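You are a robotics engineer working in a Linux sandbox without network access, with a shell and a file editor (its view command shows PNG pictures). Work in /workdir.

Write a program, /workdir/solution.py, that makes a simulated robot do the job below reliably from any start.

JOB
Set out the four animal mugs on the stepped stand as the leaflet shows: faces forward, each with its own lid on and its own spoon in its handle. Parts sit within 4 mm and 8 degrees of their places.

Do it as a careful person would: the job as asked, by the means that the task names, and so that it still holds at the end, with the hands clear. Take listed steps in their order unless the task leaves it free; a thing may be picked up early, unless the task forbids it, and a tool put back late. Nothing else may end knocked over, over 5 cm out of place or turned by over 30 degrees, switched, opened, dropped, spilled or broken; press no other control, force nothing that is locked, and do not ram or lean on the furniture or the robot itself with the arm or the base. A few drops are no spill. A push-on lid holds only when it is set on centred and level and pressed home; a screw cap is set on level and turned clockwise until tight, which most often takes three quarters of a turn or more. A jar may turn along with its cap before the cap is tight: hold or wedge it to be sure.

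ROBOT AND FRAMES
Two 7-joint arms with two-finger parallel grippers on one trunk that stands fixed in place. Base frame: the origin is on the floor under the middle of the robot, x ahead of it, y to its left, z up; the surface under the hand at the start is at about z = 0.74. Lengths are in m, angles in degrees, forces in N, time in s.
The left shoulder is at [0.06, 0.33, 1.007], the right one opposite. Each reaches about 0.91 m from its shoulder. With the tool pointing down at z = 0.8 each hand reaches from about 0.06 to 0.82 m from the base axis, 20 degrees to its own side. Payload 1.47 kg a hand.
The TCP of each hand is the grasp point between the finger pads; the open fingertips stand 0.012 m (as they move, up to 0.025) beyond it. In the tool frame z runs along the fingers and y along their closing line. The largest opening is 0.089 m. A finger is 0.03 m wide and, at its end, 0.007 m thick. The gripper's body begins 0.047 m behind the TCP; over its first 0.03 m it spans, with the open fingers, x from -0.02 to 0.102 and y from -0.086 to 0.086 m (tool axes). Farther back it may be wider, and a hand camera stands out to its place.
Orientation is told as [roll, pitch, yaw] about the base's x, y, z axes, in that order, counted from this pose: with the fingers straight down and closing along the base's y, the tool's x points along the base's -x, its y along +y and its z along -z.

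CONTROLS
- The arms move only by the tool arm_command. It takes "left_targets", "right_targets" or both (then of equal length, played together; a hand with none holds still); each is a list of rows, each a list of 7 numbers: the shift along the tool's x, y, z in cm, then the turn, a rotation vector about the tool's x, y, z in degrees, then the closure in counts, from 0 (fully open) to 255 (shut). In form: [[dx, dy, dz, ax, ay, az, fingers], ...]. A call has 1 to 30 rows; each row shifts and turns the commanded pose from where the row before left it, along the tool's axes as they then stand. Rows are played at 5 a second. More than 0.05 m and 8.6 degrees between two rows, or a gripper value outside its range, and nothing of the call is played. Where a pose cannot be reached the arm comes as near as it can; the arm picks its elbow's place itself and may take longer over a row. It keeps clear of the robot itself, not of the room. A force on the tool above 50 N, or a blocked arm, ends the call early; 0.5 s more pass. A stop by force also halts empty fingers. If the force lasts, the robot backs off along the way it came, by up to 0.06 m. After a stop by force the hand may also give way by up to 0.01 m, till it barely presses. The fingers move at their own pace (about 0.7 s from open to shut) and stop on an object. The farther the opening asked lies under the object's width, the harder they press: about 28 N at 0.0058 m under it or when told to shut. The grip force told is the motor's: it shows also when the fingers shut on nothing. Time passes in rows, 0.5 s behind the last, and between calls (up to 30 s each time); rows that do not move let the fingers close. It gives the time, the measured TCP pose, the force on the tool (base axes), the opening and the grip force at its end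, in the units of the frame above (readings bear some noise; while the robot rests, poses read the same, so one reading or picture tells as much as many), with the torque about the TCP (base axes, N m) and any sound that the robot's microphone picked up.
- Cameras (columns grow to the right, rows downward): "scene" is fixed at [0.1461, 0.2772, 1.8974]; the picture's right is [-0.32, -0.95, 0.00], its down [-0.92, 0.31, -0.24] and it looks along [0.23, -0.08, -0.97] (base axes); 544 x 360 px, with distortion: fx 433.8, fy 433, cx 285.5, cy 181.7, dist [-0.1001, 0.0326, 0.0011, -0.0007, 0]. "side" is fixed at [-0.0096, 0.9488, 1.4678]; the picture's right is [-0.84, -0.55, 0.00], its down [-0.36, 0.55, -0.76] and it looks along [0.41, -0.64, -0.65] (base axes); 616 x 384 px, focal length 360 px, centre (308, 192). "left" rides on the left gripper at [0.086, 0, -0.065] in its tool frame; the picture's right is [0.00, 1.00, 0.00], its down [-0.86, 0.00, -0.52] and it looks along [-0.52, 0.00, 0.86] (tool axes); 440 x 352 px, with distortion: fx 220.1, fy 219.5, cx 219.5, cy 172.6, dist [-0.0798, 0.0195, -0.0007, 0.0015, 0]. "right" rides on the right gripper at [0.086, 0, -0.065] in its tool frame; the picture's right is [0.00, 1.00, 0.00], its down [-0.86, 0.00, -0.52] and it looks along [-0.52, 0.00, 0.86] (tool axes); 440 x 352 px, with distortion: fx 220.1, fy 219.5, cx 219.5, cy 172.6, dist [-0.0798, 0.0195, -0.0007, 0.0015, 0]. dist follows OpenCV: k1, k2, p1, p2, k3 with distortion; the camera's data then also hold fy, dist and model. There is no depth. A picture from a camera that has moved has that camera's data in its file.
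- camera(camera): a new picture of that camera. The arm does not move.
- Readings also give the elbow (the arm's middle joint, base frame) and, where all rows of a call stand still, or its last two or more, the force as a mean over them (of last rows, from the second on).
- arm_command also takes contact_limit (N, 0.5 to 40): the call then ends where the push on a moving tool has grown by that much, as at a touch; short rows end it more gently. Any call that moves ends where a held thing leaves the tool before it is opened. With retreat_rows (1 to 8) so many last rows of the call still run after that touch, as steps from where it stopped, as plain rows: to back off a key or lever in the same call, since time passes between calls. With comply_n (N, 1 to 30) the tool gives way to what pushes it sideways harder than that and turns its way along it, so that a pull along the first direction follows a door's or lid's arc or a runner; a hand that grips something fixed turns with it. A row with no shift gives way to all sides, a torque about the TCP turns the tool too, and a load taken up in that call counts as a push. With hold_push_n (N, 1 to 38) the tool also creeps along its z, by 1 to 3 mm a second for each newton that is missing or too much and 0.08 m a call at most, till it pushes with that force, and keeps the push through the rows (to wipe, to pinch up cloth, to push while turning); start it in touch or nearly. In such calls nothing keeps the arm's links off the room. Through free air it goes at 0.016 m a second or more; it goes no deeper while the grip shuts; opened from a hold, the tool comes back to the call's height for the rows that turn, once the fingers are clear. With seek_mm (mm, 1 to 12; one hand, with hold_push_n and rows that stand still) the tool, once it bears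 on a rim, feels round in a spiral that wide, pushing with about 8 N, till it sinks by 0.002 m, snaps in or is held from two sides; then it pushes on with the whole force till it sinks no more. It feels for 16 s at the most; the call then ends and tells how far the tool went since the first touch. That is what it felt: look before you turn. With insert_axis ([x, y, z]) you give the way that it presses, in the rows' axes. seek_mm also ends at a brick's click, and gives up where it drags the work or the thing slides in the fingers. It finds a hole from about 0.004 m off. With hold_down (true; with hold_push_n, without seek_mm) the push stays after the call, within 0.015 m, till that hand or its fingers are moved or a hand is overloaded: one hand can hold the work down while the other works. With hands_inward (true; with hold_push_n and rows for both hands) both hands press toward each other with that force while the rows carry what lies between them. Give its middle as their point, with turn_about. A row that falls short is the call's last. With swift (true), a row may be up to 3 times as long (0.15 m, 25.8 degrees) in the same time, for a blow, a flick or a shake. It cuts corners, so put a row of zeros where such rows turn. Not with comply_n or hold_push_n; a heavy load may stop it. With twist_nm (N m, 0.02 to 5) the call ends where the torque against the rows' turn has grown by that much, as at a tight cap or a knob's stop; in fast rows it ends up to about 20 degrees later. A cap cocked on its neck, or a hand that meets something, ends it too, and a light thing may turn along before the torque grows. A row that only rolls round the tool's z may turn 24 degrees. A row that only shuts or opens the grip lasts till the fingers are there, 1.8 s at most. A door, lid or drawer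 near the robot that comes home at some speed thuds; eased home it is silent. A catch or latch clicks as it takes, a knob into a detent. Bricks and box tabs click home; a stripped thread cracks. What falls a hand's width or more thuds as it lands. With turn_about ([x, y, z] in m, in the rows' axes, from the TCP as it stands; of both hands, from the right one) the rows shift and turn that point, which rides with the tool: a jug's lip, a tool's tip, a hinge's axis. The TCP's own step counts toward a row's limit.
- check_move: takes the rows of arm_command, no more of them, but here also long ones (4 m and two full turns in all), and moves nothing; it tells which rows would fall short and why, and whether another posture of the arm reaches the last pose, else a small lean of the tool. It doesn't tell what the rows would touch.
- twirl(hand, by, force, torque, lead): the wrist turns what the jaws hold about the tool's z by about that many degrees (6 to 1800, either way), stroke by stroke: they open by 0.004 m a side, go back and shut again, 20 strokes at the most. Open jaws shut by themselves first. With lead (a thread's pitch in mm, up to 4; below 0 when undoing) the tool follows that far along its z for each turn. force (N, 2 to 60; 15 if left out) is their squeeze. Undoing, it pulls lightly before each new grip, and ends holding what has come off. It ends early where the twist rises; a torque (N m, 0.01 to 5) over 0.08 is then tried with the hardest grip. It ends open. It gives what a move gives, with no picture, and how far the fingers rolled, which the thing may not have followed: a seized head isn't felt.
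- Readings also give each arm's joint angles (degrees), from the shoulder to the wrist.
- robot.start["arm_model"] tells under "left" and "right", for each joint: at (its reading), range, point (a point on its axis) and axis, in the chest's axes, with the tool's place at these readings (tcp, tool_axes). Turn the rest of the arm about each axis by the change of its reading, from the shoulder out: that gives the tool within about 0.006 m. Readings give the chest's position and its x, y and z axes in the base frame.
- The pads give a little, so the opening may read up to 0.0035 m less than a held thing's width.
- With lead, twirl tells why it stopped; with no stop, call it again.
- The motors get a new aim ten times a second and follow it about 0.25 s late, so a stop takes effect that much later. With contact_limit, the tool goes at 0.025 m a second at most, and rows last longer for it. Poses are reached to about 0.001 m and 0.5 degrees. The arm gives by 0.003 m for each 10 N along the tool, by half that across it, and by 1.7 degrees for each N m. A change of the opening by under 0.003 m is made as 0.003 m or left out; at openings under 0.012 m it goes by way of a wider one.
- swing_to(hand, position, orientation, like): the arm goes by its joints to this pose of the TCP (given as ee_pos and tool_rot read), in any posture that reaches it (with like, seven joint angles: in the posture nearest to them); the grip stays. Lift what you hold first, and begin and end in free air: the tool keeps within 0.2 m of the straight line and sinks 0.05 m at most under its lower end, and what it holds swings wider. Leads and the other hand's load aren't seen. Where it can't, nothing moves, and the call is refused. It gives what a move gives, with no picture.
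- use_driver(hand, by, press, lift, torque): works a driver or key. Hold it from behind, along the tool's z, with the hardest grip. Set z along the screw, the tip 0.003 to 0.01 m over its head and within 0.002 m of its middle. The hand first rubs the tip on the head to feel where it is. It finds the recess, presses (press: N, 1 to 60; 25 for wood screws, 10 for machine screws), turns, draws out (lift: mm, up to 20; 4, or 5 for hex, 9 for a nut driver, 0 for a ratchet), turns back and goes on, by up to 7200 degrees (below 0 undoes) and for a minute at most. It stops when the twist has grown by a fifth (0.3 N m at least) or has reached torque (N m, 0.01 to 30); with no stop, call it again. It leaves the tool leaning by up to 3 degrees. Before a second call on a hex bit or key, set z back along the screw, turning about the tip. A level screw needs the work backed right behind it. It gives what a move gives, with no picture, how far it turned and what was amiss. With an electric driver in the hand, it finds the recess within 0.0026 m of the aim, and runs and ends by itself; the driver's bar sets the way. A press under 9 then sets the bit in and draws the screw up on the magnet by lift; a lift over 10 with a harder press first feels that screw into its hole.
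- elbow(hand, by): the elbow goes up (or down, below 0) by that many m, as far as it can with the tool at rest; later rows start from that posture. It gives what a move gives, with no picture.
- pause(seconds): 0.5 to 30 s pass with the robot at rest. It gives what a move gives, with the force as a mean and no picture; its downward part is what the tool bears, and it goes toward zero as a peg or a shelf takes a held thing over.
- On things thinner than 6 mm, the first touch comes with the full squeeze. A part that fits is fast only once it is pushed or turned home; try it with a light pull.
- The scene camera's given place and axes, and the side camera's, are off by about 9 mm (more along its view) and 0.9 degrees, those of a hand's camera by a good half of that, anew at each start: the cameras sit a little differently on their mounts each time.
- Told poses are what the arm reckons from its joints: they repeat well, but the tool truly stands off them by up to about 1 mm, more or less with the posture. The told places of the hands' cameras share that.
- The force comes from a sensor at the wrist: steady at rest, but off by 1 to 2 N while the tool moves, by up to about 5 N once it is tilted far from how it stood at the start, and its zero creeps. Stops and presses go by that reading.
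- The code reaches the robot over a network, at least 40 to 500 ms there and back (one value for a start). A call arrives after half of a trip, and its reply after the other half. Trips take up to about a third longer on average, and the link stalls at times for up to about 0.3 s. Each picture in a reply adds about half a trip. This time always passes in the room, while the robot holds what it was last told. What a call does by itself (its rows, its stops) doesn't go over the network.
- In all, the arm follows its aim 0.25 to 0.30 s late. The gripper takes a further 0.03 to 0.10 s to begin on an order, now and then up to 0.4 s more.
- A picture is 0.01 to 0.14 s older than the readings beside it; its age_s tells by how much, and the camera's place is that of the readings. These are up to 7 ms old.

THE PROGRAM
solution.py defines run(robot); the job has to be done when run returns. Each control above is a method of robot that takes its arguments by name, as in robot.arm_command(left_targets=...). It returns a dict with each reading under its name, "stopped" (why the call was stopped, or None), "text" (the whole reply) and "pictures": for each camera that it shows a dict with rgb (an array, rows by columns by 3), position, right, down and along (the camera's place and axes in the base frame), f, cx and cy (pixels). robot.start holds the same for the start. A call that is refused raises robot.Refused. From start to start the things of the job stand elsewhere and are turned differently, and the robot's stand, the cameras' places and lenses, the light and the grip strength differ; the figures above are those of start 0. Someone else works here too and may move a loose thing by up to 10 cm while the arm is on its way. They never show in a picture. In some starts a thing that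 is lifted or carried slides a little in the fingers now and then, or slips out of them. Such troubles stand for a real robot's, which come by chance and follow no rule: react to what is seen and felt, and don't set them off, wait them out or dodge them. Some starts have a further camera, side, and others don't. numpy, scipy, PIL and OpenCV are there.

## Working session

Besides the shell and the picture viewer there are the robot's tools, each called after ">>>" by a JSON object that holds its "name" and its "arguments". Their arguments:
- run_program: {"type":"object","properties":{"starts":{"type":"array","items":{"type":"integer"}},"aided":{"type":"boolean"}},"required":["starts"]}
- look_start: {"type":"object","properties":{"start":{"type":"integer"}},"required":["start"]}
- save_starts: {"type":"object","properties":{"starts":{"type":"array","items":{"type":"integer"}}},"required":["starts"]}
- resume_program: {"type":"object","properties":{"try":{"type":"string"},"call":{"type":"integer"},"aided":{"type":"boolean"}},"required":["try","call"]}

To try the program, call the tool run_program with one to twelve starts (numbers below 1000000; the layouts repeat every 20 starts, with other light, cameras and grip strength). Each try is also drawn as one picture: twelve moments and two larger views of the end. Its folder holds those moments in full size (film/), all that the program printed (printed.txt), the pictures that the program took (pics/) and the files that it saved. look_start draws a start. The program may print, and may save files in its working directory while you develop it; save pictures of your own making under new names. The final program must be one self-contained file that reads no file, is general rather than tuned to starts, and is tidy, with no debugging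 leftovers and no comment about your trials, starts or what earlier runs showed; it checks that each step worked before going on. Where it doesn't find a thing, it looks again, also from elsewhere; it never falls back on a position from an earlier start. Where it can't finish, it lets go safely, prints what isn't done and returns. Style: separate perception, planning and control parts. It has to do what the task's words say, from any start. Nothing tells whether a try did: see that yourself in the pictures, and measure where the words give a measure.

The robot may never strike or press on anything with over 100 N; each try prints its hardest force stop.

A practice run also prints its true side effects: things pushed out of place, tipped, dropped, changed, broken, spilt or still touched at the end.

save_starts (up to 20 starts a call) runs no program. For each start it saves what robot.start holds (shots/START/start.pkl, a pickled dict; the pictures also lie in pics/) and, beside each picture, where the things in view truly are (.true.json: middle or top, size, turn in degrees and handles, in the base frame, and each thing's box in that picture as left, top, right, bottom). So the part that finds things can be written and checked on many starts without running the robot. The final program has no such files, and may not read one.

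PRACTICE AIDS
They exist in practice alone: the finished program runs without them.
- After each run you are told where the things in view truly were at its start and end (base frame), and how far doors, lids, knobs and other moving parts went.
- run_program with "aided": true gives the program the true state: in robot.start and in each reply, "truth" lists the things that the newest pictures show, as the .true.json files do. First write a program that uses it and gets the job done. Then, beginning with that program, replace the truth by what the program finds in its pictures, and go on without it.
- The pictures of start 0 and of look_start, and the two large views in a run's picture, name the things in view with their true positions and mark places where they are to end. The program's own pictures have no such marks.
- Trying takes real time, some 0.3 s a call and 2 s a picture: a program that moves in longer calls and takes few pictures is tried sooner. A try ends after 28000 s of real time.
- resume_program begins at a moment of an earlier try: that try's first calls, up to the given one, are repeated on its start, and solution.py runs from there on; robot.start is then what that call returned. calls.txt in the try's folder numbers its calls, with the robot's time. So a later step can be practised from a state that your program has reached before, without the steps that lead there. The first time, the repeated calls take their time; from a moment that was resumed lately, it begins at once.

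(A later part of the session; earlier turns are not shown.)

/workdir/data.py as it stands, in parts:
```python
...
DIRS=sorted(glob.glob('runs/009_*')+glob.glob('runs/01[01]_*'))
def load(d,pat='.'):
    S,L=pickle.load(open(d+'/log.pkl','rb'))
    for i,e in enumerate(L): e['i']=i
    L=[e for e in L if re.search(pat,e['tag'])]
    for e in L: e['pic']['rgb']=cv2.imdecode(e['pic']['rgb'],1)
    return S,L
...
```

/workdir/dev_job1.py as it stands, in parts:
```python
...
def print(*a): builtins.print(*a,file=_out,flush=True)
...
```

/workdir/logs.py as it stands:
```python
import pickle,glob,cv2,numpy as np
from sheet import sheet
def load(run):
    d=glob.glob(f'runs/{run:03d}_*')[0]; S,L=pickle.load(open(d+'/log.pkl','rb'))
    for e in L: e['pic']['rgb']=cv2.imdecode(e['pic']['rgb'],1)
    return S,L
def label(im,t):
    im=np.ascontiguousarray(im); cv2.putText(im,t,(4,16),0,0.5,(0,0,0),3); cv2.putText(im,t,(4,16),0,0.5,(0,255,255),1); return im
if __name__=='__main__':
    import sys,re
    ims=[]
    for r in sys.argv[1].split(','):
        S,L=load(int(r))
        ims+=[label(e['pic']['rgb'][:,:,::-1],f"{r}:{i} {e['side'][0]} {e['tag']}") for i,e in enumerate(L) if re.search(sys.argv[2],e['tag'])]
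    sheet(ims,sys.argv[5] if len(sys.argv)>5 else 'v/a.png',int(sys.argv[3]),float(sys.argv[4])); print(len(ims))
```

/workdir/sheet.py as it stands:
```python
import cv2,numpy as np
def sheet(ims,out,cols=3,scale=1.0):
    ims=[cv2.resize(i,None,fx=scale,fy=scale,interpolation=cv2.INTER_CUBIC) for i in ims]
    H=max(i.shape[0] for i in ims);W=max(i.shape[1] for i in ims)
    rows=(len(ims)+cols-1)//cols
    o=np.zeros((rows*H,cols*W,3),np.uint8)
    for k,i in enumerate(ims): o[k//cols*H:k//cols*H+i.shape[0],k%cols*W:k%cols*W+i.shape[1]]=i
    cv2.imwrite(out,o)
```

```bash
cd /workdir && cat src/d_control.py dev_job1.py truthworld.py data.py
```

```text
# =============================================================================
# Control
# =============================================================================

class Hand:
    """One arm and its gripper. Rows continue from the commanded pose, so that is tracked."""

    def __init__(self, robot, side):
        self.robot, self.side = robot, side
        self.reply = robot.start
        self.aim = self.pose
        self.counts = 0
        self.parked = False

    def reading(self, name):
        return self.reply[f"{self.side}_{name}"]

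    @property
    def pose(self):
        pose = shift(*self.reading("ee_pos"))
        pose[:3, :3] = Rotation.from_euler("xyz", self.reading("tool_rot"), degrees=True).as_matrix()
        return pose @ FINGERS_DOWN

    @property
    def joints(self):
        return np.radians(self.reading("joint angles"))

    @property
    def width(self):
        return self.reading("grip_width")

    @property
    def force(self):
        return np.array(self.reply.get(f"{self.side}_mean force", self.reading("wrist_force")))

    def call(self, control, **arguments):
        try:
            self.reply = getattr(self.robot, control)(**arguments)
        except self.robot.Refused as refusal:
            raise Setback(f"the {self.side} arm refused {control}: {refusal}") from None
        return self.reply["stopped"]

    def settle(self):
        self.call("pause", seconds=0.5)

    def rows_to(self, goal, stride):
        distance, angle = apart(self.aim, goal)
        count = int(max(distance / stride, angle / (8 * DEG))) + 1
        poses = blend(self.aim, goal, np.linspace(0, 1, count + 1))
        steps = inverse(poses[:-1]) @ poses[1:]
        return np.c_[100 * steps[:, :3, 3], np.degrees(rotvec_of(steps)), np.full(count, self.counts)].tolist()

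    def slide(self, goal, stride=0.03, touch=None, rest=True):
        """Moves straight to a pose. With `touch` (N) it ends at a contact; tells whether it met one."""
        rows = self.rows_to(goal, stride) + [[0, 0, 0, 0, 0, 0, self.counts]] * (2 if rest else 0)
        limit = {"contact_limit": touch} if touch else {}
        self.parked = False
        for first in range(0, len(rows), 30):
            stopped = self.call("arm_command", **{f"{self.side}_targets": rows[first:first + 30]}, **limit)
            if stopped:
                self.settle()
                self.aim = self.on_line(goal)
                if touch and "force" in stopped:
                    return True
                raise Setback(f"the {self.side} hand was stopped: {stopped}")
        self.arrive(goal)
        return False

    def on_line(self, goal):
        """Where the commanded pose lies after a stop: on its line, as far along as the tool got."""
        way = (goal - self.aim)[:3, 3]
        share = np.clip((self.pose - self.aim)[:3, 3] @ way / max(way @ way, 1e-9), 0, 1)
        aim = blend(self.aim, goal, [share])[0]
        distance, angle = apart(aim, self.pose)
        return aim if distance < 0.002 and angle < 1.5 * DEG else self.pose

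    def arrive(self, goal):
        self.aim = goal
        distance, angle = apart(goal, self.pose)
        if distance > 0.008 or angle > 4 * DEG:
            self.settle()
            distance, angle = apart(goal, self.pose)
            if distance > 0.005 or angle > 3 * DEG:
                self.aim = self.pose
                raise Setback(f"the {self.side} hand fell short of its pose")

    def swing(self, goal, joints):
        orientation = Rotation.from_matrix((goal @ FINGERS_DOWN)[:3, :3]).as_euler("xyz", degrees=True)
        self.parked = False
        stopped = self.call("swing_to", hand=self.side, position=goal[:3, 3].tolist(),
                            orientation=orientation.tolist(), like=np.degrees(joints).tolist())
        if stopped:
            self.settle()
            self.aim = self.pose
            raise Setback(f"the {self.side} hand was stopped: {stopped}")
        self.arrive(goal)

    def follow(self, corners):
        """Goes along a planned route and comes to rest."""
        for pose, joints in corners:
            if joints is None:
                self.slide(pose, stride=0.04, rest=False)
            else:
                self.swing(pose, joints)
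        self.settle()

    def set_opening(self, opening):
        counts = int(round(255 * (1 - opening / WIDE_OPEN)))
        if counts != self.counts:
            self.counts = counts
            self.call("arm_command", **{f"{self.side}_targets": [[0, 0, 0, 0, 0, 0, counts]]})

    def picture(self):
        return self.robot.camera(camera=self.side)["pictures"][self.side]

import pickle, time, traceback
np.set_printoptions(precision=1,suppress=True,linewidth=200)
import builtins
_out=open('dev.txt','w') if __name__!='solution_check' else None
def print(*a): builtins.print(*a,file=_out,flush=True)
class Rec:
    def __init__(s,robot):
        s.robot=robot; s.start=robot.start; s.Refused=robot.Refused; s.log=[]; s.truth={}; s.tag=''; s.last=robot.start; s.n=0; s.note(robot.start)
    def note(s,r):
        for t in r.get('truth',[]) or []: s.truth[t['name']]=t
    def __getattr__(s,name):
        def f(**k):
            r=getattr(s.robot,name)(**k); s.n+=1; s.note(r)
            if name=='camera':
                pic=dict(r['pictures'][k['camera']]); pic['rgb']=cv2.imencode('.png',pic['rgb'])[1]
                s.log.append(dict(tag=s.tag,side=k['camera'],pic=pic,truth=dict(s.truth),fresh=[t['name'] for t in r.get('truth',[]) or []],call=s.n,read={a:b for a,b in s.last.items() if a not in('pictures','text','truth','arm_model')}))
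            else:
                s.last=r
                if r['stopped'] and 'as much as was asked' not in r['stopped']: print('STOP',s.n,s.tag,r['stopped'][:200])
            return r
        return f
PARK={'left':upright(0.22,0.68,1.13,200*DEG)@FINGERS_DOWN,'right':upright(0.22,-0.66,1.13,150*DEG)@FINGERS_DOWN}
SURVEY={'left':[(0.30,0.26,1.18,20,62),(0.30,0.58,1.18,5,62),(0.55,0.64,1.2,180,85),(0.55,0.40,1.2,180,85),(0.50,0.15,1.2,180,85)],
        'right':[(0.30,-0.08,1.18,0,62),(0.42,0.05,1.18,-90,65),(0.55,-0.22,1.2,180,85),(0.50,0.02,1.2,180,85)]}
class Job:
    def __init__(s,robot):
        s.r=Rec(robot); s.hands={h:Hand(s.r,h) for h in('left','right')}
        s.arms={h:Arm(robot.start['arm_model'][h],np.array(robot.start['chest position'])) for h in s.hands}
        s.world=World([a.shoulder for a in s.arms.values()]); s.pl=Planner(s.world,s.arms); s.sync()
    def sync(s):
        P=truth_poses(s.r.truth.values())
        for t in s.world.things: t.pose=P.get((t.kind,t.animal),t.pose)
    def tr(s,part):
        t=[t for n,t in s.r.truth.items() if NAMES.get(n)==(part.kind,part.animal)][0]; return t
    def snap(s,h,tag):
        s.r.tag=tag; h.picture(); s.sync()
    def go(s,h,goal,part=None,grasp=None):
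        o=s.hands['left' if h.side=='right' else 'right']
        if not o.parked: s.park(o)
        s.travel(h,goal,part,grasp)
    def travel(s,h,goal,part=None,grasp=None):
        pts=hand_points(h.width)
        if part: pts=np.vstack([pts,carry(inverse(grasp.tool),solid_points(part.kind))])
        h.follow(s.pl.route(h.side,h.aim,h.joints,goal,pts,[part]))
    def park(s,h): s.travel(h,PARK[h.side]); h.parked=True
    def view(s,h,target,yaw,el,d,tag,slack=40,subject=None):
        ps=s.pl.viewpoints(h.side,target,yaw*DEG,el*DEG,d,slack*DEG,s.world.things if subject is None else subject)
        if not ps: print('no view',tag); return
        for p in ps[:1]+ps[5:6]:
            try: s.go(h,p); s.snap(h,tag); return
            except Setback as e: print('view',tag,e,p[:3,3]*1000)
    def survey(s):
        for side in('right','left'):
            h=s.hands[side]
            for x,y,z,yaw,el in SURVEY[side]:
                try: s.go(h,look_pose((x,y,z),yaw*DEG,el*DEG,0)); s.snap(h,'survey')
                except Setback as e: print('survey',side,x,y,e)
            if side=='left': c=s.world.stand.pose[:3,3]+0.04*UP
            else: c=np.mean([p.pose[:3,3] for p in s.world.parts if p.kind=='lid' and p.pose is not None],0)
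            for yaw in (90,180,270,0): s.view(h,c,yaw,62,0.28,'calib')
    def show(s,w,h,part,goal=None):
        t=s.tr(part); T=truth_pose(t); rel=inverse(h.pose)@T
        txt=f"  {w} n{s.r.n} t{h.reply['t']} w{h.width} F{h.force} tilt{t['tilt']} inhand{rel[:3,3]*1000}"
        if goal is not None: txt+=f" err{(inverse(goal)@T)[:3,3]*1000} yaw{np.degrees(wrap(yaw_of(T)-yaw_of(goal))):.0f}"
        print(txt)
    def one(s,part):
        H=HANDLING[part.kind]; n=f'{part.animal}_{part.kind}'
        if s.tr(part)['tilt']>15:
            h=s.hands['left' if part.pose[1,3]>-0.1 else 'right']; h.set_opening(WIDE_OPEN)
            for yaw in(90,180,270): s.view(h,np.array(s.tr(part)['centre']),yaw,65,0.22,n+'_fallen')
            print('FALLEN',s.tr(part)); return True
        plan=s.pl.transfer(part,s.world.goal_of(part)); h=s.hands[plan.side]; G=plan.grasp.tool
        print(n,plan.side,np.round(Rotation.from_matrix((G@FINGERS_DOWN)[:3,:3]).as_euler('xyz',degrees=True)),round(plan.cost,1))
        was=part.pose.copy(); yaw=np.degrees(yaw_of(part.pose))
        if part.kind=='lid':
            h.set_opening(WIDE_OPEN)
            for a in(90,270): s.view(h,part.pose[:3,3]+0.02*UP,yaw+a,48,0.14,n+'_study',35,[part])
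        if part.kind=='spoon' and part.animal=='frog':
            h.set_opening(WIDE_OPEN)
            s.view(h,s.world.block.pose[:3,3]+0.07*UP,yaw+90,50,0.17,n+'_study',30,s.world.parts[8:]+[s.world.block])
        h.set_opening(H.opening); draw=s.pl.draw_of(part.kind,part.pose)
        s.go(h,s.pl.above(h.side,was@G,draw,H.stand_off)); s.snap(h,n+'_pre')
        if apart(was,part.pose)[0]>0.003: print('MOVED before',1000*(part.pose[:3,3]-was[:3,3]),np.degrees(yaw_of(part.pose))-yaw); return False
        h.slide(shift(z=draw)@was@G,rest=False)
        hit=h.slide(was@G,touch=5); s.snap(h,n+'_at')
        if hit or apart(was,part.pose)[0]>0.003:
            print('MOVED during',hit,1000*(part.pose[:3,3]-was[:3,3]),np.degrees(yaw_of(part.pose))-yaw); h.slide(shift(z=draw)@h.aim); s.snap(h,n+'_moved'); return False
        h.set_opening(0); s.show('shut',h,part)
        try:
            h.slide(shift(z=draw)@h.aim,stride=0.015); part.kind!='spoon' or s.snap(h,n+'_lift'); s.show('lift',h,part)
            goal=plan.goal
            s.go(h,s.pl.above(h.side,goal@G,H.insert,H.hover),part,plan.grasp); s.snap(h,n+'_hover'); s.show('hover',h,part,goal)
            if abs(h.width-H.width)>0.004: raise Setback('gone')
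            def corr():
                if part.kind=='spoon' : return goal@G
                return goal@inverse(part.pose)@h.aim if s.tr(part)['tilt']<2 else goal@G
            seat=corr()
            h.slide(shift(z=H.insert)@seat); part.kind=='mug' or s.snap(h,n+'_over'); s.show('over',h,part,goal)
            for k in range(3):
                hit=h.slide(shift(z=-0.012)@seat,stride=0.003,touch=2.5)
                high=h.pose[2,3]-seat[2,3]
                (high>0.008 or part.kind=='spoon') and s.snap(h,n+'_down'); s.show(f'down {hit} {high*1000:.1f}',h,part,goal)
                if high<0.012: break
                h.slide(shift(z=0.004)@h.aim); seat=shift(*((goal-part.pose)[:2,3]))@shift(*(h.aim-seat)[:2,3])@seat
                h.slide(shift(z=H.insert)@seat)
        except Setback as e:
            print('SETBACK',e); s.snap(h,n+'_lost'); s.show('lost',h,part)
            if h.width>H.width-0.004: print('still held?')
            h.set_opening(H.opening); return False
        h.set_opening(H.opening); s.show('open',h,part,goal)
        h.slide(shift(z=H.draw)@h.aim,rest=False); h.slide(s.pl.above(h.side,h.aim,0,H.stand_off-H.draw)); s.snap(h,n+'_after'); s.show('after',h,part,goal)
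        return apart(s.world.goal_of(part),part.pose)[0]<0.02
def run(robot):
    j=Job(robot)
    try:
        j.survey()
        for part in j.world.parts:
            for k in range(4):
                try:
                    if j.one(part): break
                except Setback as e: print('SETBACK2',part,e)
        h=j.hands['left']; h.set_opening(WIDE_OPEN); yaw=np.degrees(yaw_of(j.world.stand.pose))
        for a in(90,270): j.view(h,j.world.stand.pose[:3,3]+0.1*UP,yaw+a,55,0.28,'final')
        j.park(h)
    except Exception: traceback.print_exc(); print(traceback.format_exc())
    builtins.print('done')
    pickle.dump((robot.start,j.r.log),open('log.pkl','wb'))
# development helpers: truth -> poses
NAMES={'pink china spoon':('spoon','bunny'),'green china spoon':('spoon','frog'),'orange china spoon':('spoon','fox'),'grey china spoon':('spoon','koala'),
 'stepped mug stand':('stand',None),'spoon block':('block',None),'mug display leaflet':('leaflet',None)}
for _a in ANIMALS:
    for _k in ('mug','lid'): NAMES[f'{_a} {_k}']=(_k,_a)
def truth_pose(t):
    kind=NAMES[t['name']][0]; c=t['centre']; T=upright(c[0],c[1],t['foot_top_z'][0],t['yaw']*DEG)
    if kind=='mug': T=T@shift(x=-0.018)
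    if kind=='leaflet': T=T@shift(y=-0.0965)
    return T
def truth_poses(things): return {NAMES[t['name']]:truth_pose(t) for t in things if t['name'] in NAMES}
import pickle,glob,cv2,numpy as np,re
from sheet import sheet
from logs import label
def exe(*fs):
    import __main__
    for f in fs: exec(compile(open(f).read(),f,'exec'),__main__.__dict__)
DIRS=sorted(glob.glob('runs/009_*')+glob.glob('runs/01[01]_*'))
def load(d,pat='.'):
    S,L=pickle.load(open(d+'/log.pkl','rb'))
    for i,e in enumerate(L): e['i']=i
    L=[e for e in L if re.search(pat,e['tag'])]
    for e in L: e['pic']['rgb']=cv2.imdecode(e['pic']['rgb'],1)
    return S,L
def sn(d): return int(d.split('start')[1])
np.set_printoptions(precision=2,suppress=True,linewidth=200)
```

```bash
cd /workdir && cat vis0.py fit_stand.py fit_mug.py fit_lid.py logs.py sheet.py fing.py t1.py
```

```text
import numpy as np, cv2, pickle
from scipy.spatial.transform import Rotation as Rot
from scipy.optimize import least_squares
from scipy.ndimage import gaussian_filter1d
np.set_printoptions(precision=4,suppress=True,linewidth=160)
def rotz(a): c,s=np.cos(a),np.sin(a); return np.array([[c,-s,0],[s,c,0],[0,0,1.]])
class View:
    def __init__(s,pic):
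        s.rgb=pic['rgb']; s.img=s.rgb.astype(np.float32)
        s.R0=Rot.from_matrix(np.array([pic['right'],pic['down'],pic['along']]).T).as_matrix(); s.p0=np.array(pic['position'])
        s.f=np.array([pic['f'],pic.get('fy',pic['f'])]); s.c=np.array([pic['cx'],pic['cy']]); s.d=np.array(pic.get('dist',np.zeros(5)))
        s.set(np.zeros(6))
    def set(s,m): s.R=s.R0@Rot.from_rotvec(m[3:]).as_matrix(); s.p=s.p0+s.R0@m[:3]
    def project(s,P):
        q=(P-s.p)@s.R; x=q[...,0]/q[...,2]; y=q[...,1]/q[...,2]; r=x*x+y*y; k1,k2,p1,p2,k3=s.d
        g=1+r*(k1+r*(k2+r*k3))
        return np.stack([x*g+2*p1*x*y+p2*(r+2*x*x),y*g+p1*(r+2*y*y)+2*p2*x*y],-1)*s.f+s.c
    def rays(s,uv):
        K=np.array([[s.f[0],0,s.c[0]],[0,s.f[1],s.c[1]],[0,0,1]])
        n=cv2.undistortPoints(np.array(uv,float).reshape(-1,1,2),K,s.d).reshape(-1,2)
        d=np.c_[n,np.ones(len(n))]@s.R.T; return d/np.linalg.norm(d,axis=1)[:,None]
    def onz(s,uv,z):
        d=s.rays(uv); return s.p+d*((z-s.p[2])/d[:,2])[:,None]
    def sample(s,uv,img=None):
        return cv2.remap(s.img if img is None else img,uv[...,0].astype(np.float32),uv[...,1].astype(np.float32),cv2.INTER_LINEAR,borderMode=cv2.BORDER_REPLICATE)
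def free(uv):
    u,v=uv[...,0],uv[...,1]
    fing=(v>200)&((u<150)|(u>285))
    return (u>4)&(u<435)&(v>4)&(v<335)&~fing
def circle(c,r,n=48,a0=0,a1=2*np.pi):
    a=np.linspace(a0,a1,n,endpoint=False); return np.array(c)+r*np.c_[np.cos(a),np.sin(a),0*a],np.c_[-np.sin(a),np.cos(a),0*a]
def line(a,b,n=12):
    a,b=np.array(a,float),np.array(b,float); t=(np.arange(n)+1)/(n+1); return a+t[:,None]*(b-a),np.tile((b-a)/np.linalg.norm(b-a),(n,1))
def normals(v,P,T):
    uv=v.project(P); t=v.project(P+1e-4*T)-uv; t/=np.linalg.norm(t,axis=1)[:,None]; return uv,np.c_[t[:,1],-t[:,0]]
def peak(r,o):
    i=np.clip(r.argmax(1),1,r.shape[1]-2); k=np.arange(len(r)); a,b,c=r[k,i-1],r[k,i],r[k,i+1]
    return o[i]+(o[1]-o[0])*np.clip(0.5*(a-c)/np.minimum(a-2*b+c,-1e-9),-1,1),b
def draw(v,Ps,scale=3,crop=None):
    im=cv2.resize(v.rgb[:,:,::-1],None,fx=scale,fy=scale,interpolation=cv2.INTER_CUBIC)
    for P in Ps:
        for u in (v.project(P) if P.shape[1]==3 else P):
            if np.all(np.abs(u)<2000): cv2.circle(im,(int(round((u[0]+.5)*scale-.5)),int(round((u[1]+.5)*scale-.5))),1,(255,255,0),-1)
    if crop is not None:
        c,h=crop; c=np.clip(np.round(c),h,np.array([440,352])-h).astype(int); im=im[(c[1]-h)*scale:(c[1]+h)*scale,(c[0]-h)*scale:(c[0]+h)*scale]
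    return im
from vis0 import *
from sheet import sheet
S,L=pickle.load(open('runs/006_start0/log.pkl','rb'))
V=[(l[1],View(l[2]['pictures'][l[1]])) for l in L if l[0].startswith('stand')]
# x: mounts(12), stand x,y,z,yaw, geometry: xl,xr,yb,yf,zlow,rr,rz
x=np.r_[np.zeros(12),0.39,0.209,0.74,np.radians(-89),-0.095,0.059,0.0575,-0.0575,0.022,0.0385,0.002,0.062]
def model(x):
    xl,xr,yb,yf,zl,rr,rz,zh=x[16:]
    r=[circle([a,b,z+rz],rr,40) for a,b,z in [(xl,yb,zh),(xr,yb,zh),(xl,yf,zl),(xr,yf,zl)]]
    w,d=0.15,0.115
    e=[line([w,0,zh],[w,d,zh]),line([w,d,zh],[-w,d,zh],24),line([-w,d,zh],[-w,0,zh]),line([-w,-0.04,zl],[-w,-d,zl],8),line([-w,-d,zl],[w,-d,zl],24),line([w,-d,zl],[w,-0.04,zl],8)]
    P=np.vstack([a[0] for a in r+e]);T=np.vstack([a[1] for a in r+e]); R=rotz(x[15])
    return P@R.T+x[12:15],T@R.T
def setm(x):
    for h,v in V: v.set(x[:6] if h=='left' else x[6:12])
for it,Lr in enumerate([12,10,6,4,3,3]):
    setm(x); P,T=model(x); obs=[]
    for h,v in V:
        uv,n=normals(v,P,T); o=np.arange(-Lr-4,Lr+4.1,0.5)
        pr=np.log(v.sample(uv[:,None]+o[None,:,None]*n[:,None])+8)[...,1:].mean(2)
        ridge=gaussian_filter1d(pr,5,axis=1,order=2); edge=gaussian_filter1d(pr,1.5,axis=1,order=1)
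        r=np.where((np.arange(len(P))<160)[:,None],ridge*8,edge)[:,8:-8]
        d,st=peak(r,o[8:-8]); ok=free(uv)&(st>0.015)
        obs.append((uv+d[:,None]*n,n,ok))
    def res(x):
        setm(x); P,T=model(x)
        return np.concatenate([((v.project(P)-u)*n).sum(1)[ok] for (h,v),(u,n,ok) in zip(V,obs)]+[[1000*(x[14]-0.74)]])
    r=least_squares(res,x,loss='cauchy',f_scale=max(0.3,Lr/5),x_scale=0.001); x=r.x
    print(np.median(np.abs(r.fun)),x[:6],x[6:12],x[12:15],np.degrees(x[15]),x[16:])
setm(x);P,T=model(x)
for (h,v),(u,n,ok) in zip(V,obs):
    e=((v.project(P)-u)*n).sum(1)
    m=ok&(np.abs(e)<1.5); sh=np.linalg.lstsq(n[m],e[m],rcond=None)[0]; print(h,np.median(np.abs(e[ok])),sh)
np.save('mount0.npy',x)
sheet([draw(V[i][1],[P],2) for i in [0,2,3,7]],'v/a.png',2)
from vis0 import *
from sheet import sheet
S,L=pickle.load(open('runs/006_start0/log.pkl','rb'))
L4=pickle.load(open('runs/004_start0/log.pkl','rb'))
m=np.load('mount0.npy')
ims=[]
for name,x0 in [('fox',[0.445,0.481,-123]),('koala',[0.333,0.696,-18])]:
    V=[View(l[2]['pictures'][l[1]]) for l in L+L4 if l[0].startswith(name+'mug')]
    for v in V: v.set(m[:6])
    a=np.radians(x0[2]); x=np.array([x0[0]-0.0185*np.cos(a),x0[1]-0.0185*np.sin(a),a,0.812,0.0365,0.0325,0.065,0.808,0.0085,0.0045])
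    def model(x):
        cs=[circle([0,0,x[3]],x[4],60),circle([0,0,x[3]],x[5],60),circle([x[6],0,x[7]],x[8],24),circle([x[6],0,x[7]],x[9],16)]
        R=rotz(x[2]); return np.vstack([c[0] for c in cs])@R.T+[x[0],x[1],0],np.vstack([c[1] for c in cs])@R.T
    for Lr in [2.5,2,2,1.5,1.5]:
        P,T=model(x); obs=[]
        for v in V:
            uv,n=normals(v,P,T); o=np.arange(-Lr-3,Lr+3.1,0.25)
            pr=v.sample(uv[:,None]+o[None,:,None]*n[:,None])
            r=np.linalg.norm(gaussian_filter1d(pr,2,axis=1,order=1),axis=2)[:,12:-12]
            d,st=peak(r,o[12:-12]); obs.append((uv+d[:,None]*n,n,free(uv)&(st>1.5)&(np.abs(d)<Lr-.2)))
        def res(x):
            P,T=model(x); return np.concatenate([((v.project(P)-u)*n).sum(1)[ok] for v,(u,n,ok) in zip(V,obs)])
        r=least_squares(res,x,loss='cauchy',f_scale=0.4,x_scale=0.001); x=r.x
    print(name,np.median(np.abs(r.fun)),x,np.degrees(x[2]))
    P,T=model(x)
    R=rotz(x[2]); ex=[circle([0,0,0.74],0.030,30)[0]@R.T+[x[0],x[1],0],circle([0.065,0,0.752],0.0085,12)[0]@R.T+[x[0],x[1],0]]
    ims+=[draw(v,[P[::2]]+ex,3,(v.project(np.array([[x0[0],x0[1],0.79]]))[0],72)) for v in V]
sheet(ims,'v/a.png',4)
from vis0 import *
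from sheet import sheet
import sys
S,L=pickle.load(open('runs/007_start0/log.pkl','rb'))
L4=pickle.load(open('runs/004_start0/log.pkl','rb'))
m=np.load('mount0.npy')
out={}
for name,x0 in [('bunny',[0.303,-0.253,124]),('frog',[0.262,-0.033,-83]),('fox',[0.387,-0.134,-82]),('koala',[0.655,-0.025,-176])]:
    V=[View(l[2]['pictures'][l[1]]) for l in L+L4 if l[0].startswith(name+'lid')]
    for v in V: v.set(m[6:12])
    x=np.array([x0[0],x0[1],0.750,0.039])
    def model(x): return circle(x[:3],x[3],72)
    for Lr in [4,3,2,2,1.5,1.5]:
        P,T=model(x); obs=[]
        for v in V:
            uv,n=normals(v,P,T); o=np.arange(-Lr-3,Lr+3.1,0.25)
            pr=v.sample(uv[:,None]+o[None,:,None]*n[:,None])
            r=np.linalg.norm(gaussian_filter1d(pr,2,axis=1,order=1),axis=2)[:,12:-12]
            d,st=peak(r,o[12:-12]); obs.append((uv+d[:,None]*n,n,free(uv)&(st>1.5)&(np.abs(d)<Lr-.2)))
        def res(x):
            P,T=model(x); return np.concatenate([((v.project(P)-u)*n).sum(1)[ok] for v,(u,n,ok) in zip(V,obs)])
        r=least_squares(res,x,loss='cauchy',f_scale=0.4,x_scale=0.001); x=r.x
    print(name,np.median(np.abs(r.fun)),x)
    # rectify on the vertical plane through the ears
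    a=np.radians(x0[2]); R=rotz(a)
    X,Z=np.meshgrid(np.arange(-0.045,0.045,0.00015),np.arange(0.05,0,-0.00015))
    G=np.stack([X,0*X,Z],-1)@R.T+[x[0],x[1],0.74]
    ims=[]
    order=sorted(V,key=lambda v:abs((v.p-x[:3])@R[:,0]))[:3]
    for v in order:
        im=v.sample(v.project(G))[:,:,::-1].clip(0,255); im=np.ascontiguousarray((im*1.3).clip(0,255).astype(np.uint8))
        for xx in np.arange(-0.04,0.041,0.01):
            for zz in np.arange(0.01,0.05,0.01): cv2.circle(im,(int((xx+0.045)/0.00015),int((0.05-zz)/0.00015)),1,(255,255,0),-1)
        ims.append(im)
    out[name]=ims
sheet(sum(out.values(),[]),'v/a.png',3)
import pickle,glob,cv2,numpy as np
from sheet import sheet
def load(run):
    d=glob.glob(f'runs/{run:03d}_*')[0]; S,L=pickle.load(open(d+'/log.pkl','rb'))
    for e in L: e['pic']['rgb']=cv2.imdecode(e['pic']['rgb'],1)
    return S,L
def label(im,t):
    im=np.ascontiguousarray(im); cv2.putText(im,t,(4,16),0,0.5,(0,0,0),3); cv2.putText(im,t,(4,16),0,0.5,(0,255,255),1); return im
if __name__=='__main__':
    import sys,re
    ims=[]
    for r in sys.argv[1].split(','):
        S,L=load(int(r))
        ims+=[label(e['pic']['rgb'][:,:,::-1],f"{r}:{i} {e['side'][0]} {e['tag']}") for i,e in enumerate(L) if re.search(sys.argv[2],e['tag'])]
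    sheet(ims,sys.argv[5] if len(sys.argv)>5 else 'v/a.png',int(sys.argv[3]),float(sys.argv[4])); print(len(ims))
import cv2,numpy as np
def sheet(ims,out,cols=3,scale=1.0):
    ims=[cv2.resize(i,None,fx=scale,fy=scale,interpolation=cv2.INTER_CUBIC) for i in ims]
    H=max(i.shape[0] for i in ims);W=max(i.shape[1] for i in ims)
    rows=(len(ims)+cols-1)//cols
    o=np.zeros((rows*H,cols*W,3),np.uint8)
    for k,i in enumerate(ims): o[k//cols*H:k//cols*H+i.shape[0],k%cols*W:k%cols*W+i.shape[1]]=i
    cv2.imwrite(out,o)
from vis0 import *
from sheet import sheet
S,L=pickle.load(open('runs/006_start0/log.pkl','rb'))
x=np.load('mount0.npy')
R0=np.diag([-1.,1.,-1.])
def rpy(r,p,y): return Rot.from_euler('xyz',[r,p,y],degrees=True).as_matrix()@R0
ims=[]
for l in L:
    pic=l[2]['pictures'][l[1]]; R=rpy(*l[3][l[1]+'_tool_rot']); p=np.array(l[3][l[1]+'_ee_pos'])
    v=View(pic); print(l[1],R.T@(v.p0-p),np.degrees(Rot.from_matrix(R.T@v.R0).as_euler('xyz')))
for i in [10,15]:
    l=L[i]; pic=l[2]['pictures'][l[1]]; R=rpy(*l[3][l[1]+'_tool_rot']); p=np.array(l[3][l[1]+'_ee_pos'])
    v=View(pic); v.set(x[:6] if l[1]=='left' else x[6:12])
    P=[]
    for sg in [-1,1]:
        y=sg*0.04445
        for a,b in [([0.015,y,0.012],[-0.015,y,0.012]),([-0.015,y,0.012],[-0.015,y,-0.025]),([0.015,y,0.012],[0.015,y,-0.025]),([0.015,y,0.012],[0.015,y+sg*0.007,0.012]),([0.015,y+sg*.007,0.012],[0.015,y+sg*0.007,-0.01])]:
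            P.append(line(a,b,8)[0]@R.T+p)
    v.rgb=(255*(v.rgb/255.)**0.5).astype(np.uint8)
    ims.append(draw(v,P,4)[200*4:])
sheet(ims,'v/a.png',1)
from data import *
exe('src/a_geometry.py','truthworld.py')
from vis0 import View
m=np.load('mount0.npy')
S,L=load('runs/009_start0')
def rect(e,T,X,Z,mount,res=0.00025):
    v=View(e['pic']); v.set(mount)
    x,z=np.meshgrid(np.arange(*X,res),np.arange(Z[1],Z[0],-res)); G=carry(T,np.stack([x,0*x,z],-1).reshape(-1,3)).reshape(*x.shape,3)
    uv=v.project(G).astype(np.float32); im=cv2.remap(v.rgb,uv[...,0],uv[...,1],cv2.INTER_CUBIC)[:,:,::-1]
    im=np.ascontiguousarray((im*1.25).clip(0,255).astype(np.uint8))
    for a in np.arange(np.ceil(X[0]*100)/100,X[1],0.01):
        for b in np.arange(np.ceil(Z[0]*100)/100,Z[1],0.01): cv2.circle(im,(int(round((a-X[0])/res)),int(round((Z[1]-b)/res))),1,(255,255,0),-1)
    return im
ims=[]
e=L[83]; ims.append(rect(e,upright(0.4885,-0.09,0.748,-90*DEG),(-0.11,0.11),(-0.02,0.12),m[:6]))
e=L[75]; ims.append(rect(e,upright(0.4885,-0.09,0.748,-90*DEG),(-0.11,0.11),(-0.02,0.12),m[:6]))
e=L[112]; ims.append(rect(e,truth_pose(e['truth']['koala mug']),(-0.11,0.11),(-0.01,0.135),m[:6]))
S2,L2=load('runs/010_start12','bunny_lid_study'); e=L2[1]; ims.append(rect(e,truth_pose(e['truth']['frog mug']),(-0.11,0.11),(-0.01,0.135),np.zeros(6)))
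sheet(ims,'v/a.png',2)
```

```bash
cd /workdir && python -c "
from data import *
print(DIRS)
S,L=load(DIRS[0])
print([e['tag'] for e in L])
e=L[0]; print({k:(v if k!='rgb' else v.shape) for k,v in e['pic'].items()}); print(e['read']); print(e['truth']['frog mug']); print(S.keys())
" ; python logs.py 009 'survey|calib' 4 1 v/a.png
```

```text
['runs/009_start0', 'runs/010_start10', 'runs/010_start12', 'runs/010_start15', 'runs/010_start5', 'runs/011_start101', 'runs/011_start102', 'runs/011_start103', 'runs/011_start104', 'runs/011_start106', 'runs/011_start107', 'runs/011_start108', 'runs/011_start109', 'runs/011_start111', 'runs/011_start113', 'runs/011_start116', 'runs/011_start118']
['survey', 'survey', 'survey', 'survey', 'calib', 'calib', 'calib', 'calib', 'survey', 'survey', 'survey', 'survey', 'survey', 'calib', 'calib', 'calib', 'calib', 'frog_mug_pre', 'frog_mug_at', 'frog_mug_lift', 'frog_mug_hover', 'frog_mug_over', 'frog_mug_down', 'frog_mug_after', 'bunny_mug_pre', 'bunny_mug_at', 'bunny_mug_lift', 'bunny_mug_hover', 'bunny_mug_over', 'bunny_mug_down', 'bunny_mug_after', 'koala_mug_pre', 'koala_mug_at', 'koala_mug_moved', 'koala_mug_pre', 'koala_mug_at', 'koala_mug_lift', 'koala_mug_hover', 'koala_mug_over', 'koala_mug_down', 'koala_mug_after', 'fox_mug_pre', 'fox_mug_at', 'fox_mug_lift', 'fox_mug_hover', 'fox_mug_over', 'fox_mug_down', 'fox_mug_after', 'frog_lid_study', 'frog_lid_study', 'frog_lid_pre', 'frog_lid_at', 'frog_lid_lift', 'frog_lid_hover', 'frog_lid_over', 'frog_lid_down', 'frog_lid_after', 'bunny_lid_study', 'bunny_lid_pre', 'bunny_lid_at', 'bunny_lid_lift', 'bunny_lid_hover', 'bunny_lid_over', 'bunny_lid_down', 'bunny_lid_after', 'koala_lid_study', 'koala_lid_study', 'koala_lid_pre', 'koala_lid_at', 'koala_lid_lift', 'koala_lid_hover', 'koala_lid_over',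 'koala_lid_down', 'koala_lid_after', 'fox_lid_study', 'fox_lid_study', 'fox_lid_pre', 'fox_lid_at', 'fox_lid_lift', 'fox_lid_hover', 'fox_lid_over', 'fox_lid_down', 'fox_lid_after', 'frog_spoon_study', 'frog_spoon_pre', 'frog_spoon_at', 'frog_spoon_lift', 'frog_spoon_hover', 'frog_spoon_over', 'frog_spoon_down', 'frog_spoon_after', 'bunny_spoon_pre', 'bunny_spoon_at', 'bunny_spoon_lift', 'bunny_spoon_hover', 'bunny_spoon_over', 'bunny_spoon_down', 'bunny_spoon_after', 'koala_spoon_pre', 'koala_spoon_at', 'koala_spoon_lift', 'koala_spoon_hover', 'koala_spoon_over', 'koala_spoon_down', 'koala_spoon_after', 'fox_spoon_pre', 'fox_spoon_at', 'fox_spoon_lift', 'fox_spoon_hover', 'fox_spoon_over', 'fox_spoon_down', 'fox_spoon_after', 'final', 'final']
{'position': array([ 0.22, -0.08,  1.25]), 'right': array([0., 1., 0.]), 'down': array([ 0.88, -0.  ,  0.47]), 'along': array([ 0.47, -0.  , -0.88]), 'f': 220.1, 'cx': 219.5, 'cy': 172.6, 'fy': 219.5, 'dist': array([-0.08,  0.02, -0.  ,  0.  ,  0.  ]), 'model': 'radial', 'age_s': 0.027, 'rgb': (352, 440, 3)}
{'stopped': None, 't': 7.6, 'left_ee_pos': [0.2999, 0.6198, 1.13], 'left_tool_rot': [0.1, -0.1, 160.1], 'left_wrist_force': [0.1, 0.0, 0.1], 'left_mean force': [0.14, 0.03, 0.09], 'left_ft_torque': [0.0, 0.02, -0.01], 'left_grip_width': 0.0889, 'left_grasp_force': 0.0, 'left_joint angles': [-52.2, -18.3, 1.5, 108.6, 0.4, 89.8, -70.7], 'left_elbow': [0.0351, 0.296, 1.302], 'right_ee_pos': [0.3003, -0.0801, 1.1799], 'right_tool_rot': [0.1, 2.8, -0.2], 'right_wrist_force': [0.4, 0.1, -0.2], 'right_mean force': [0.46, 0.01, -0.11], 'right_ft_torque': [-0.01, 0.07, -0.01], 'right_grip_width': 0.0889, 'right_grasp_force': 0.1, 'right_joint angles': [44.3, -19.5, 0.3, 100.8, 2.1, 100.6, -134.9], 'right_elbow': [0.025, -0.363, 1.3009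], 'chest position': [0.0, -0.0001, 1.007], 'chest axes': [[1.0, 0.0, 0.0], [0.0, 1.0, 0.0], [0.0, 0.0, 1.0]]}
{'name': 'frog mug', 'centre': [0.587, 0.589, 0.776], 'size': [0.11, 0.073, 0.072], 'yaw': 134.0, 'tilt': 0, 'foot_top_z': [0.74, 0.812], 'handles': [[0.554, 0.623, 0.782]]}
dict_keys(['stopped', 'text', 't', 'left_ee_pos', 'left_tool_rot', 'left_wrist_force', 'left_ft_torque', 'left_grip_width', 'left_grasp_force', 'left_joint angles', 'left_elbow', 'right_ee_pos', 'right_tool_rot', 'right_wrist_force', 'right_ft_torque', 'right_grip_width', 'right_grasp_force', 'right_joint angles', 'right_elbow', 'chest position', 'chest axes', 'truth', 'pictures', 'arm_model'])
17
```

```bash
cd /workdir && python -c "
from data import *
S,L=load(DIRS[7],'survey|calib')
sheet([label(e['pic']['rgb'][:,:,::-1],f\"{e['i']} {e['side']} {e['tag']}\") for e in L],'v/a.png',4,1)
print(DIRS[7])
"
```

```text
runs/011_start103
```

View /workdir/v/a.png

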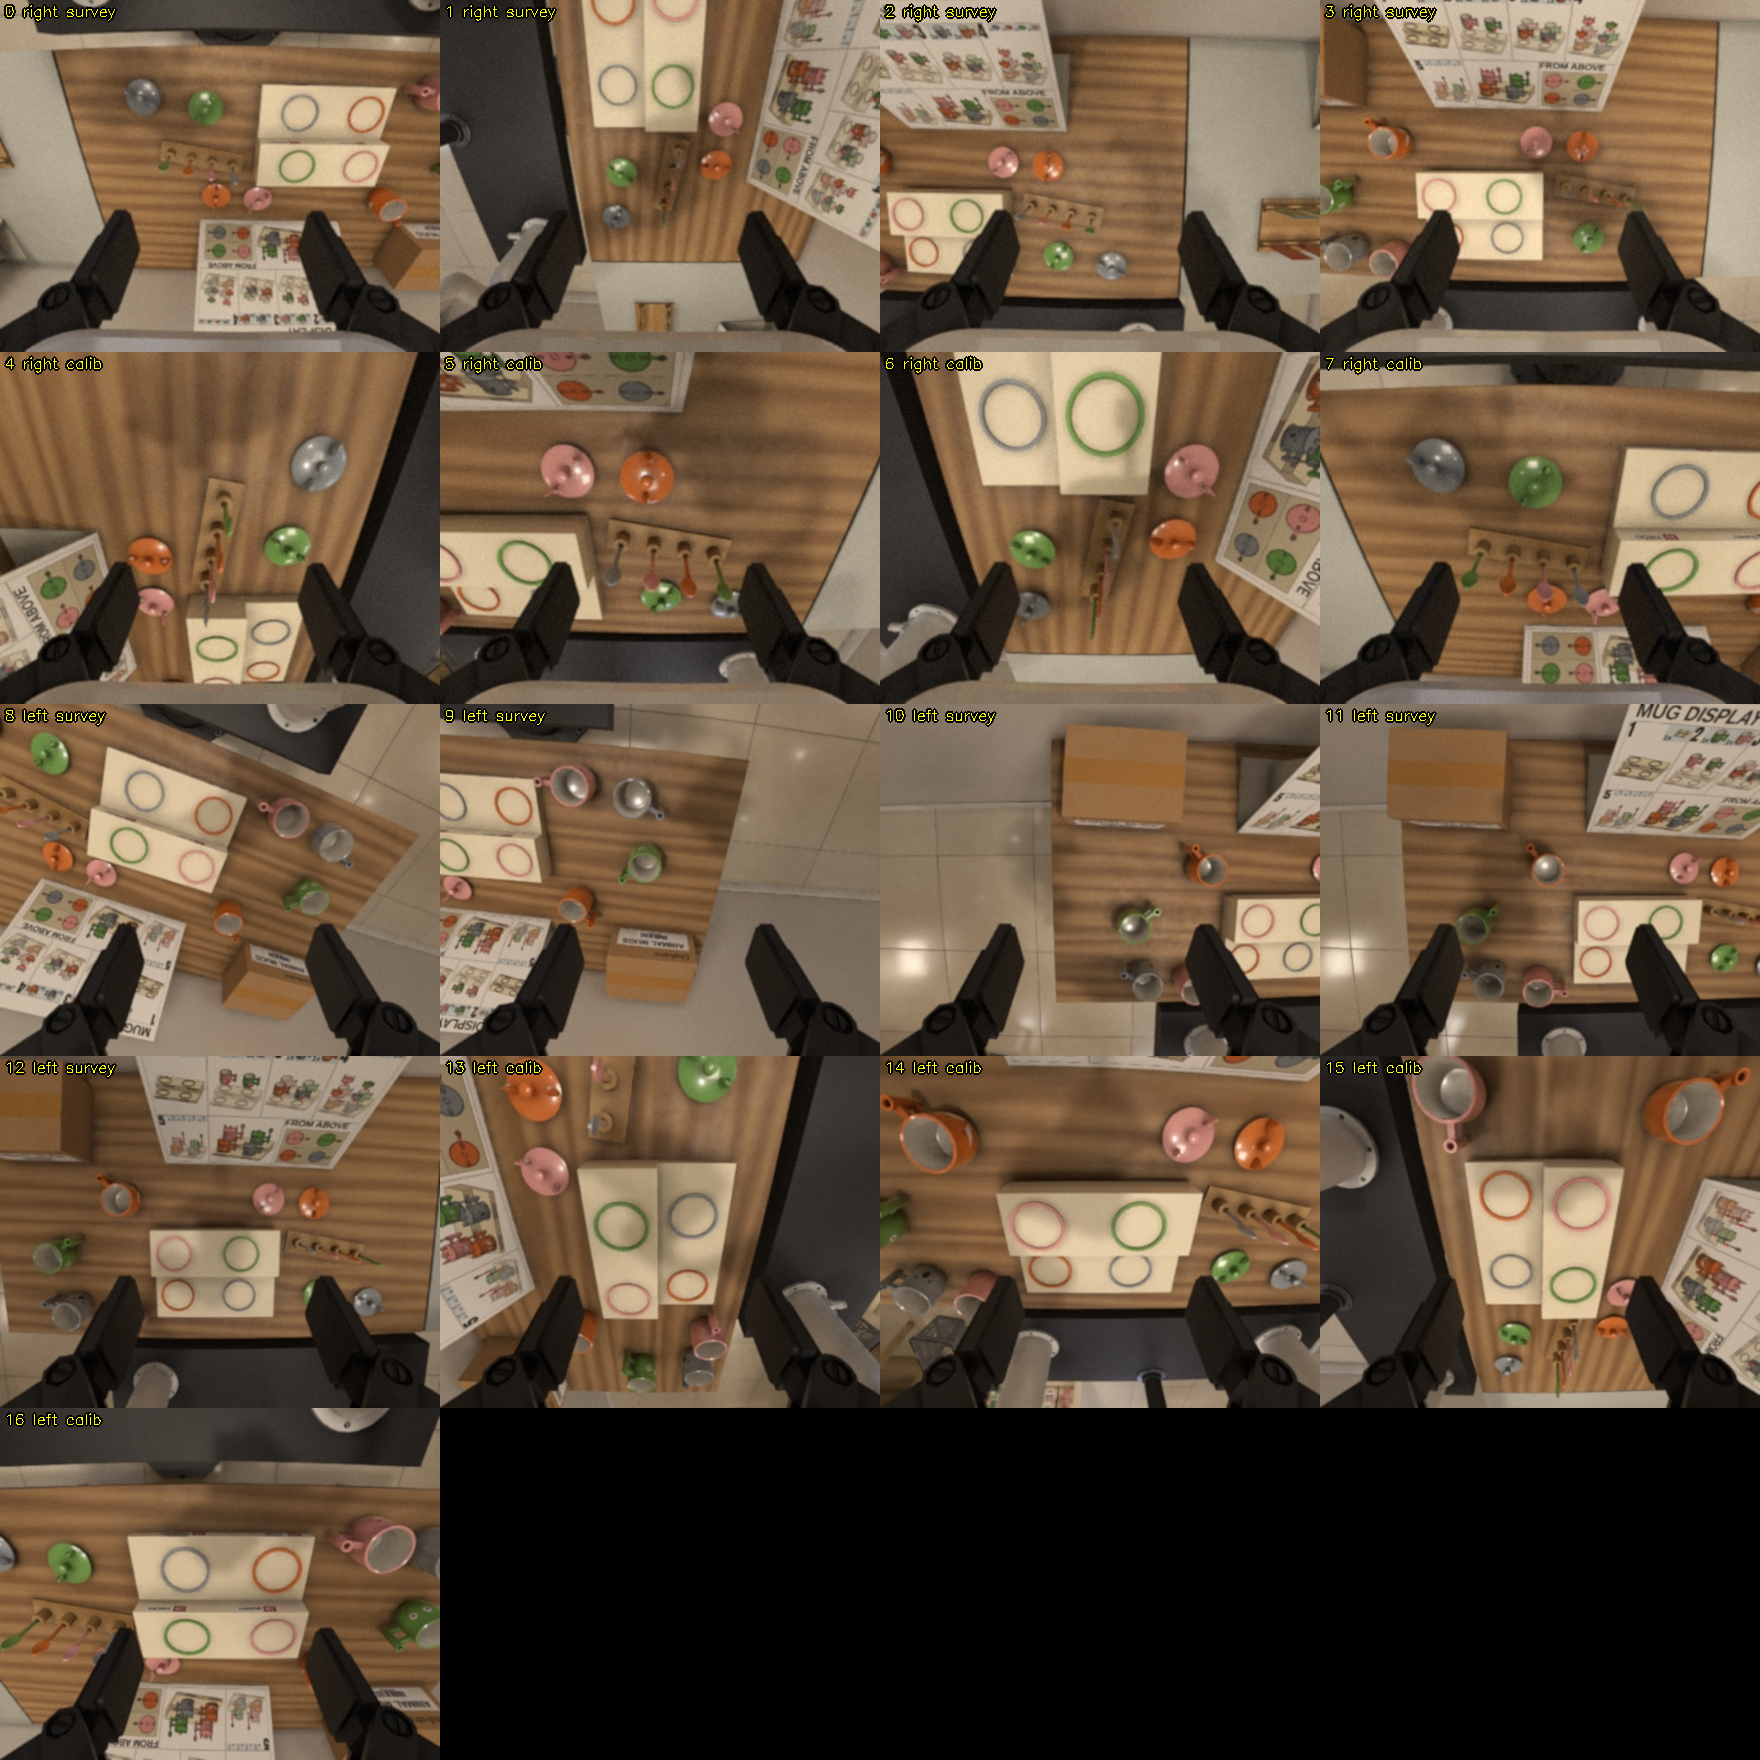

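```bash
cd /workdir && python -c "
from data import *
S,L=load(DIRS[7],'(fox|koala)_(mug|lid|spoon)_(study|pre|at|hover|after)|final')
sheet([label(e['pic']['rgb'][:,:,::-1],f\"{e['i']} {e['side']} {e['tag']}\") for e in L],'v/a.png',6,0.75)
print(len(L))
"
```

```text
30
```

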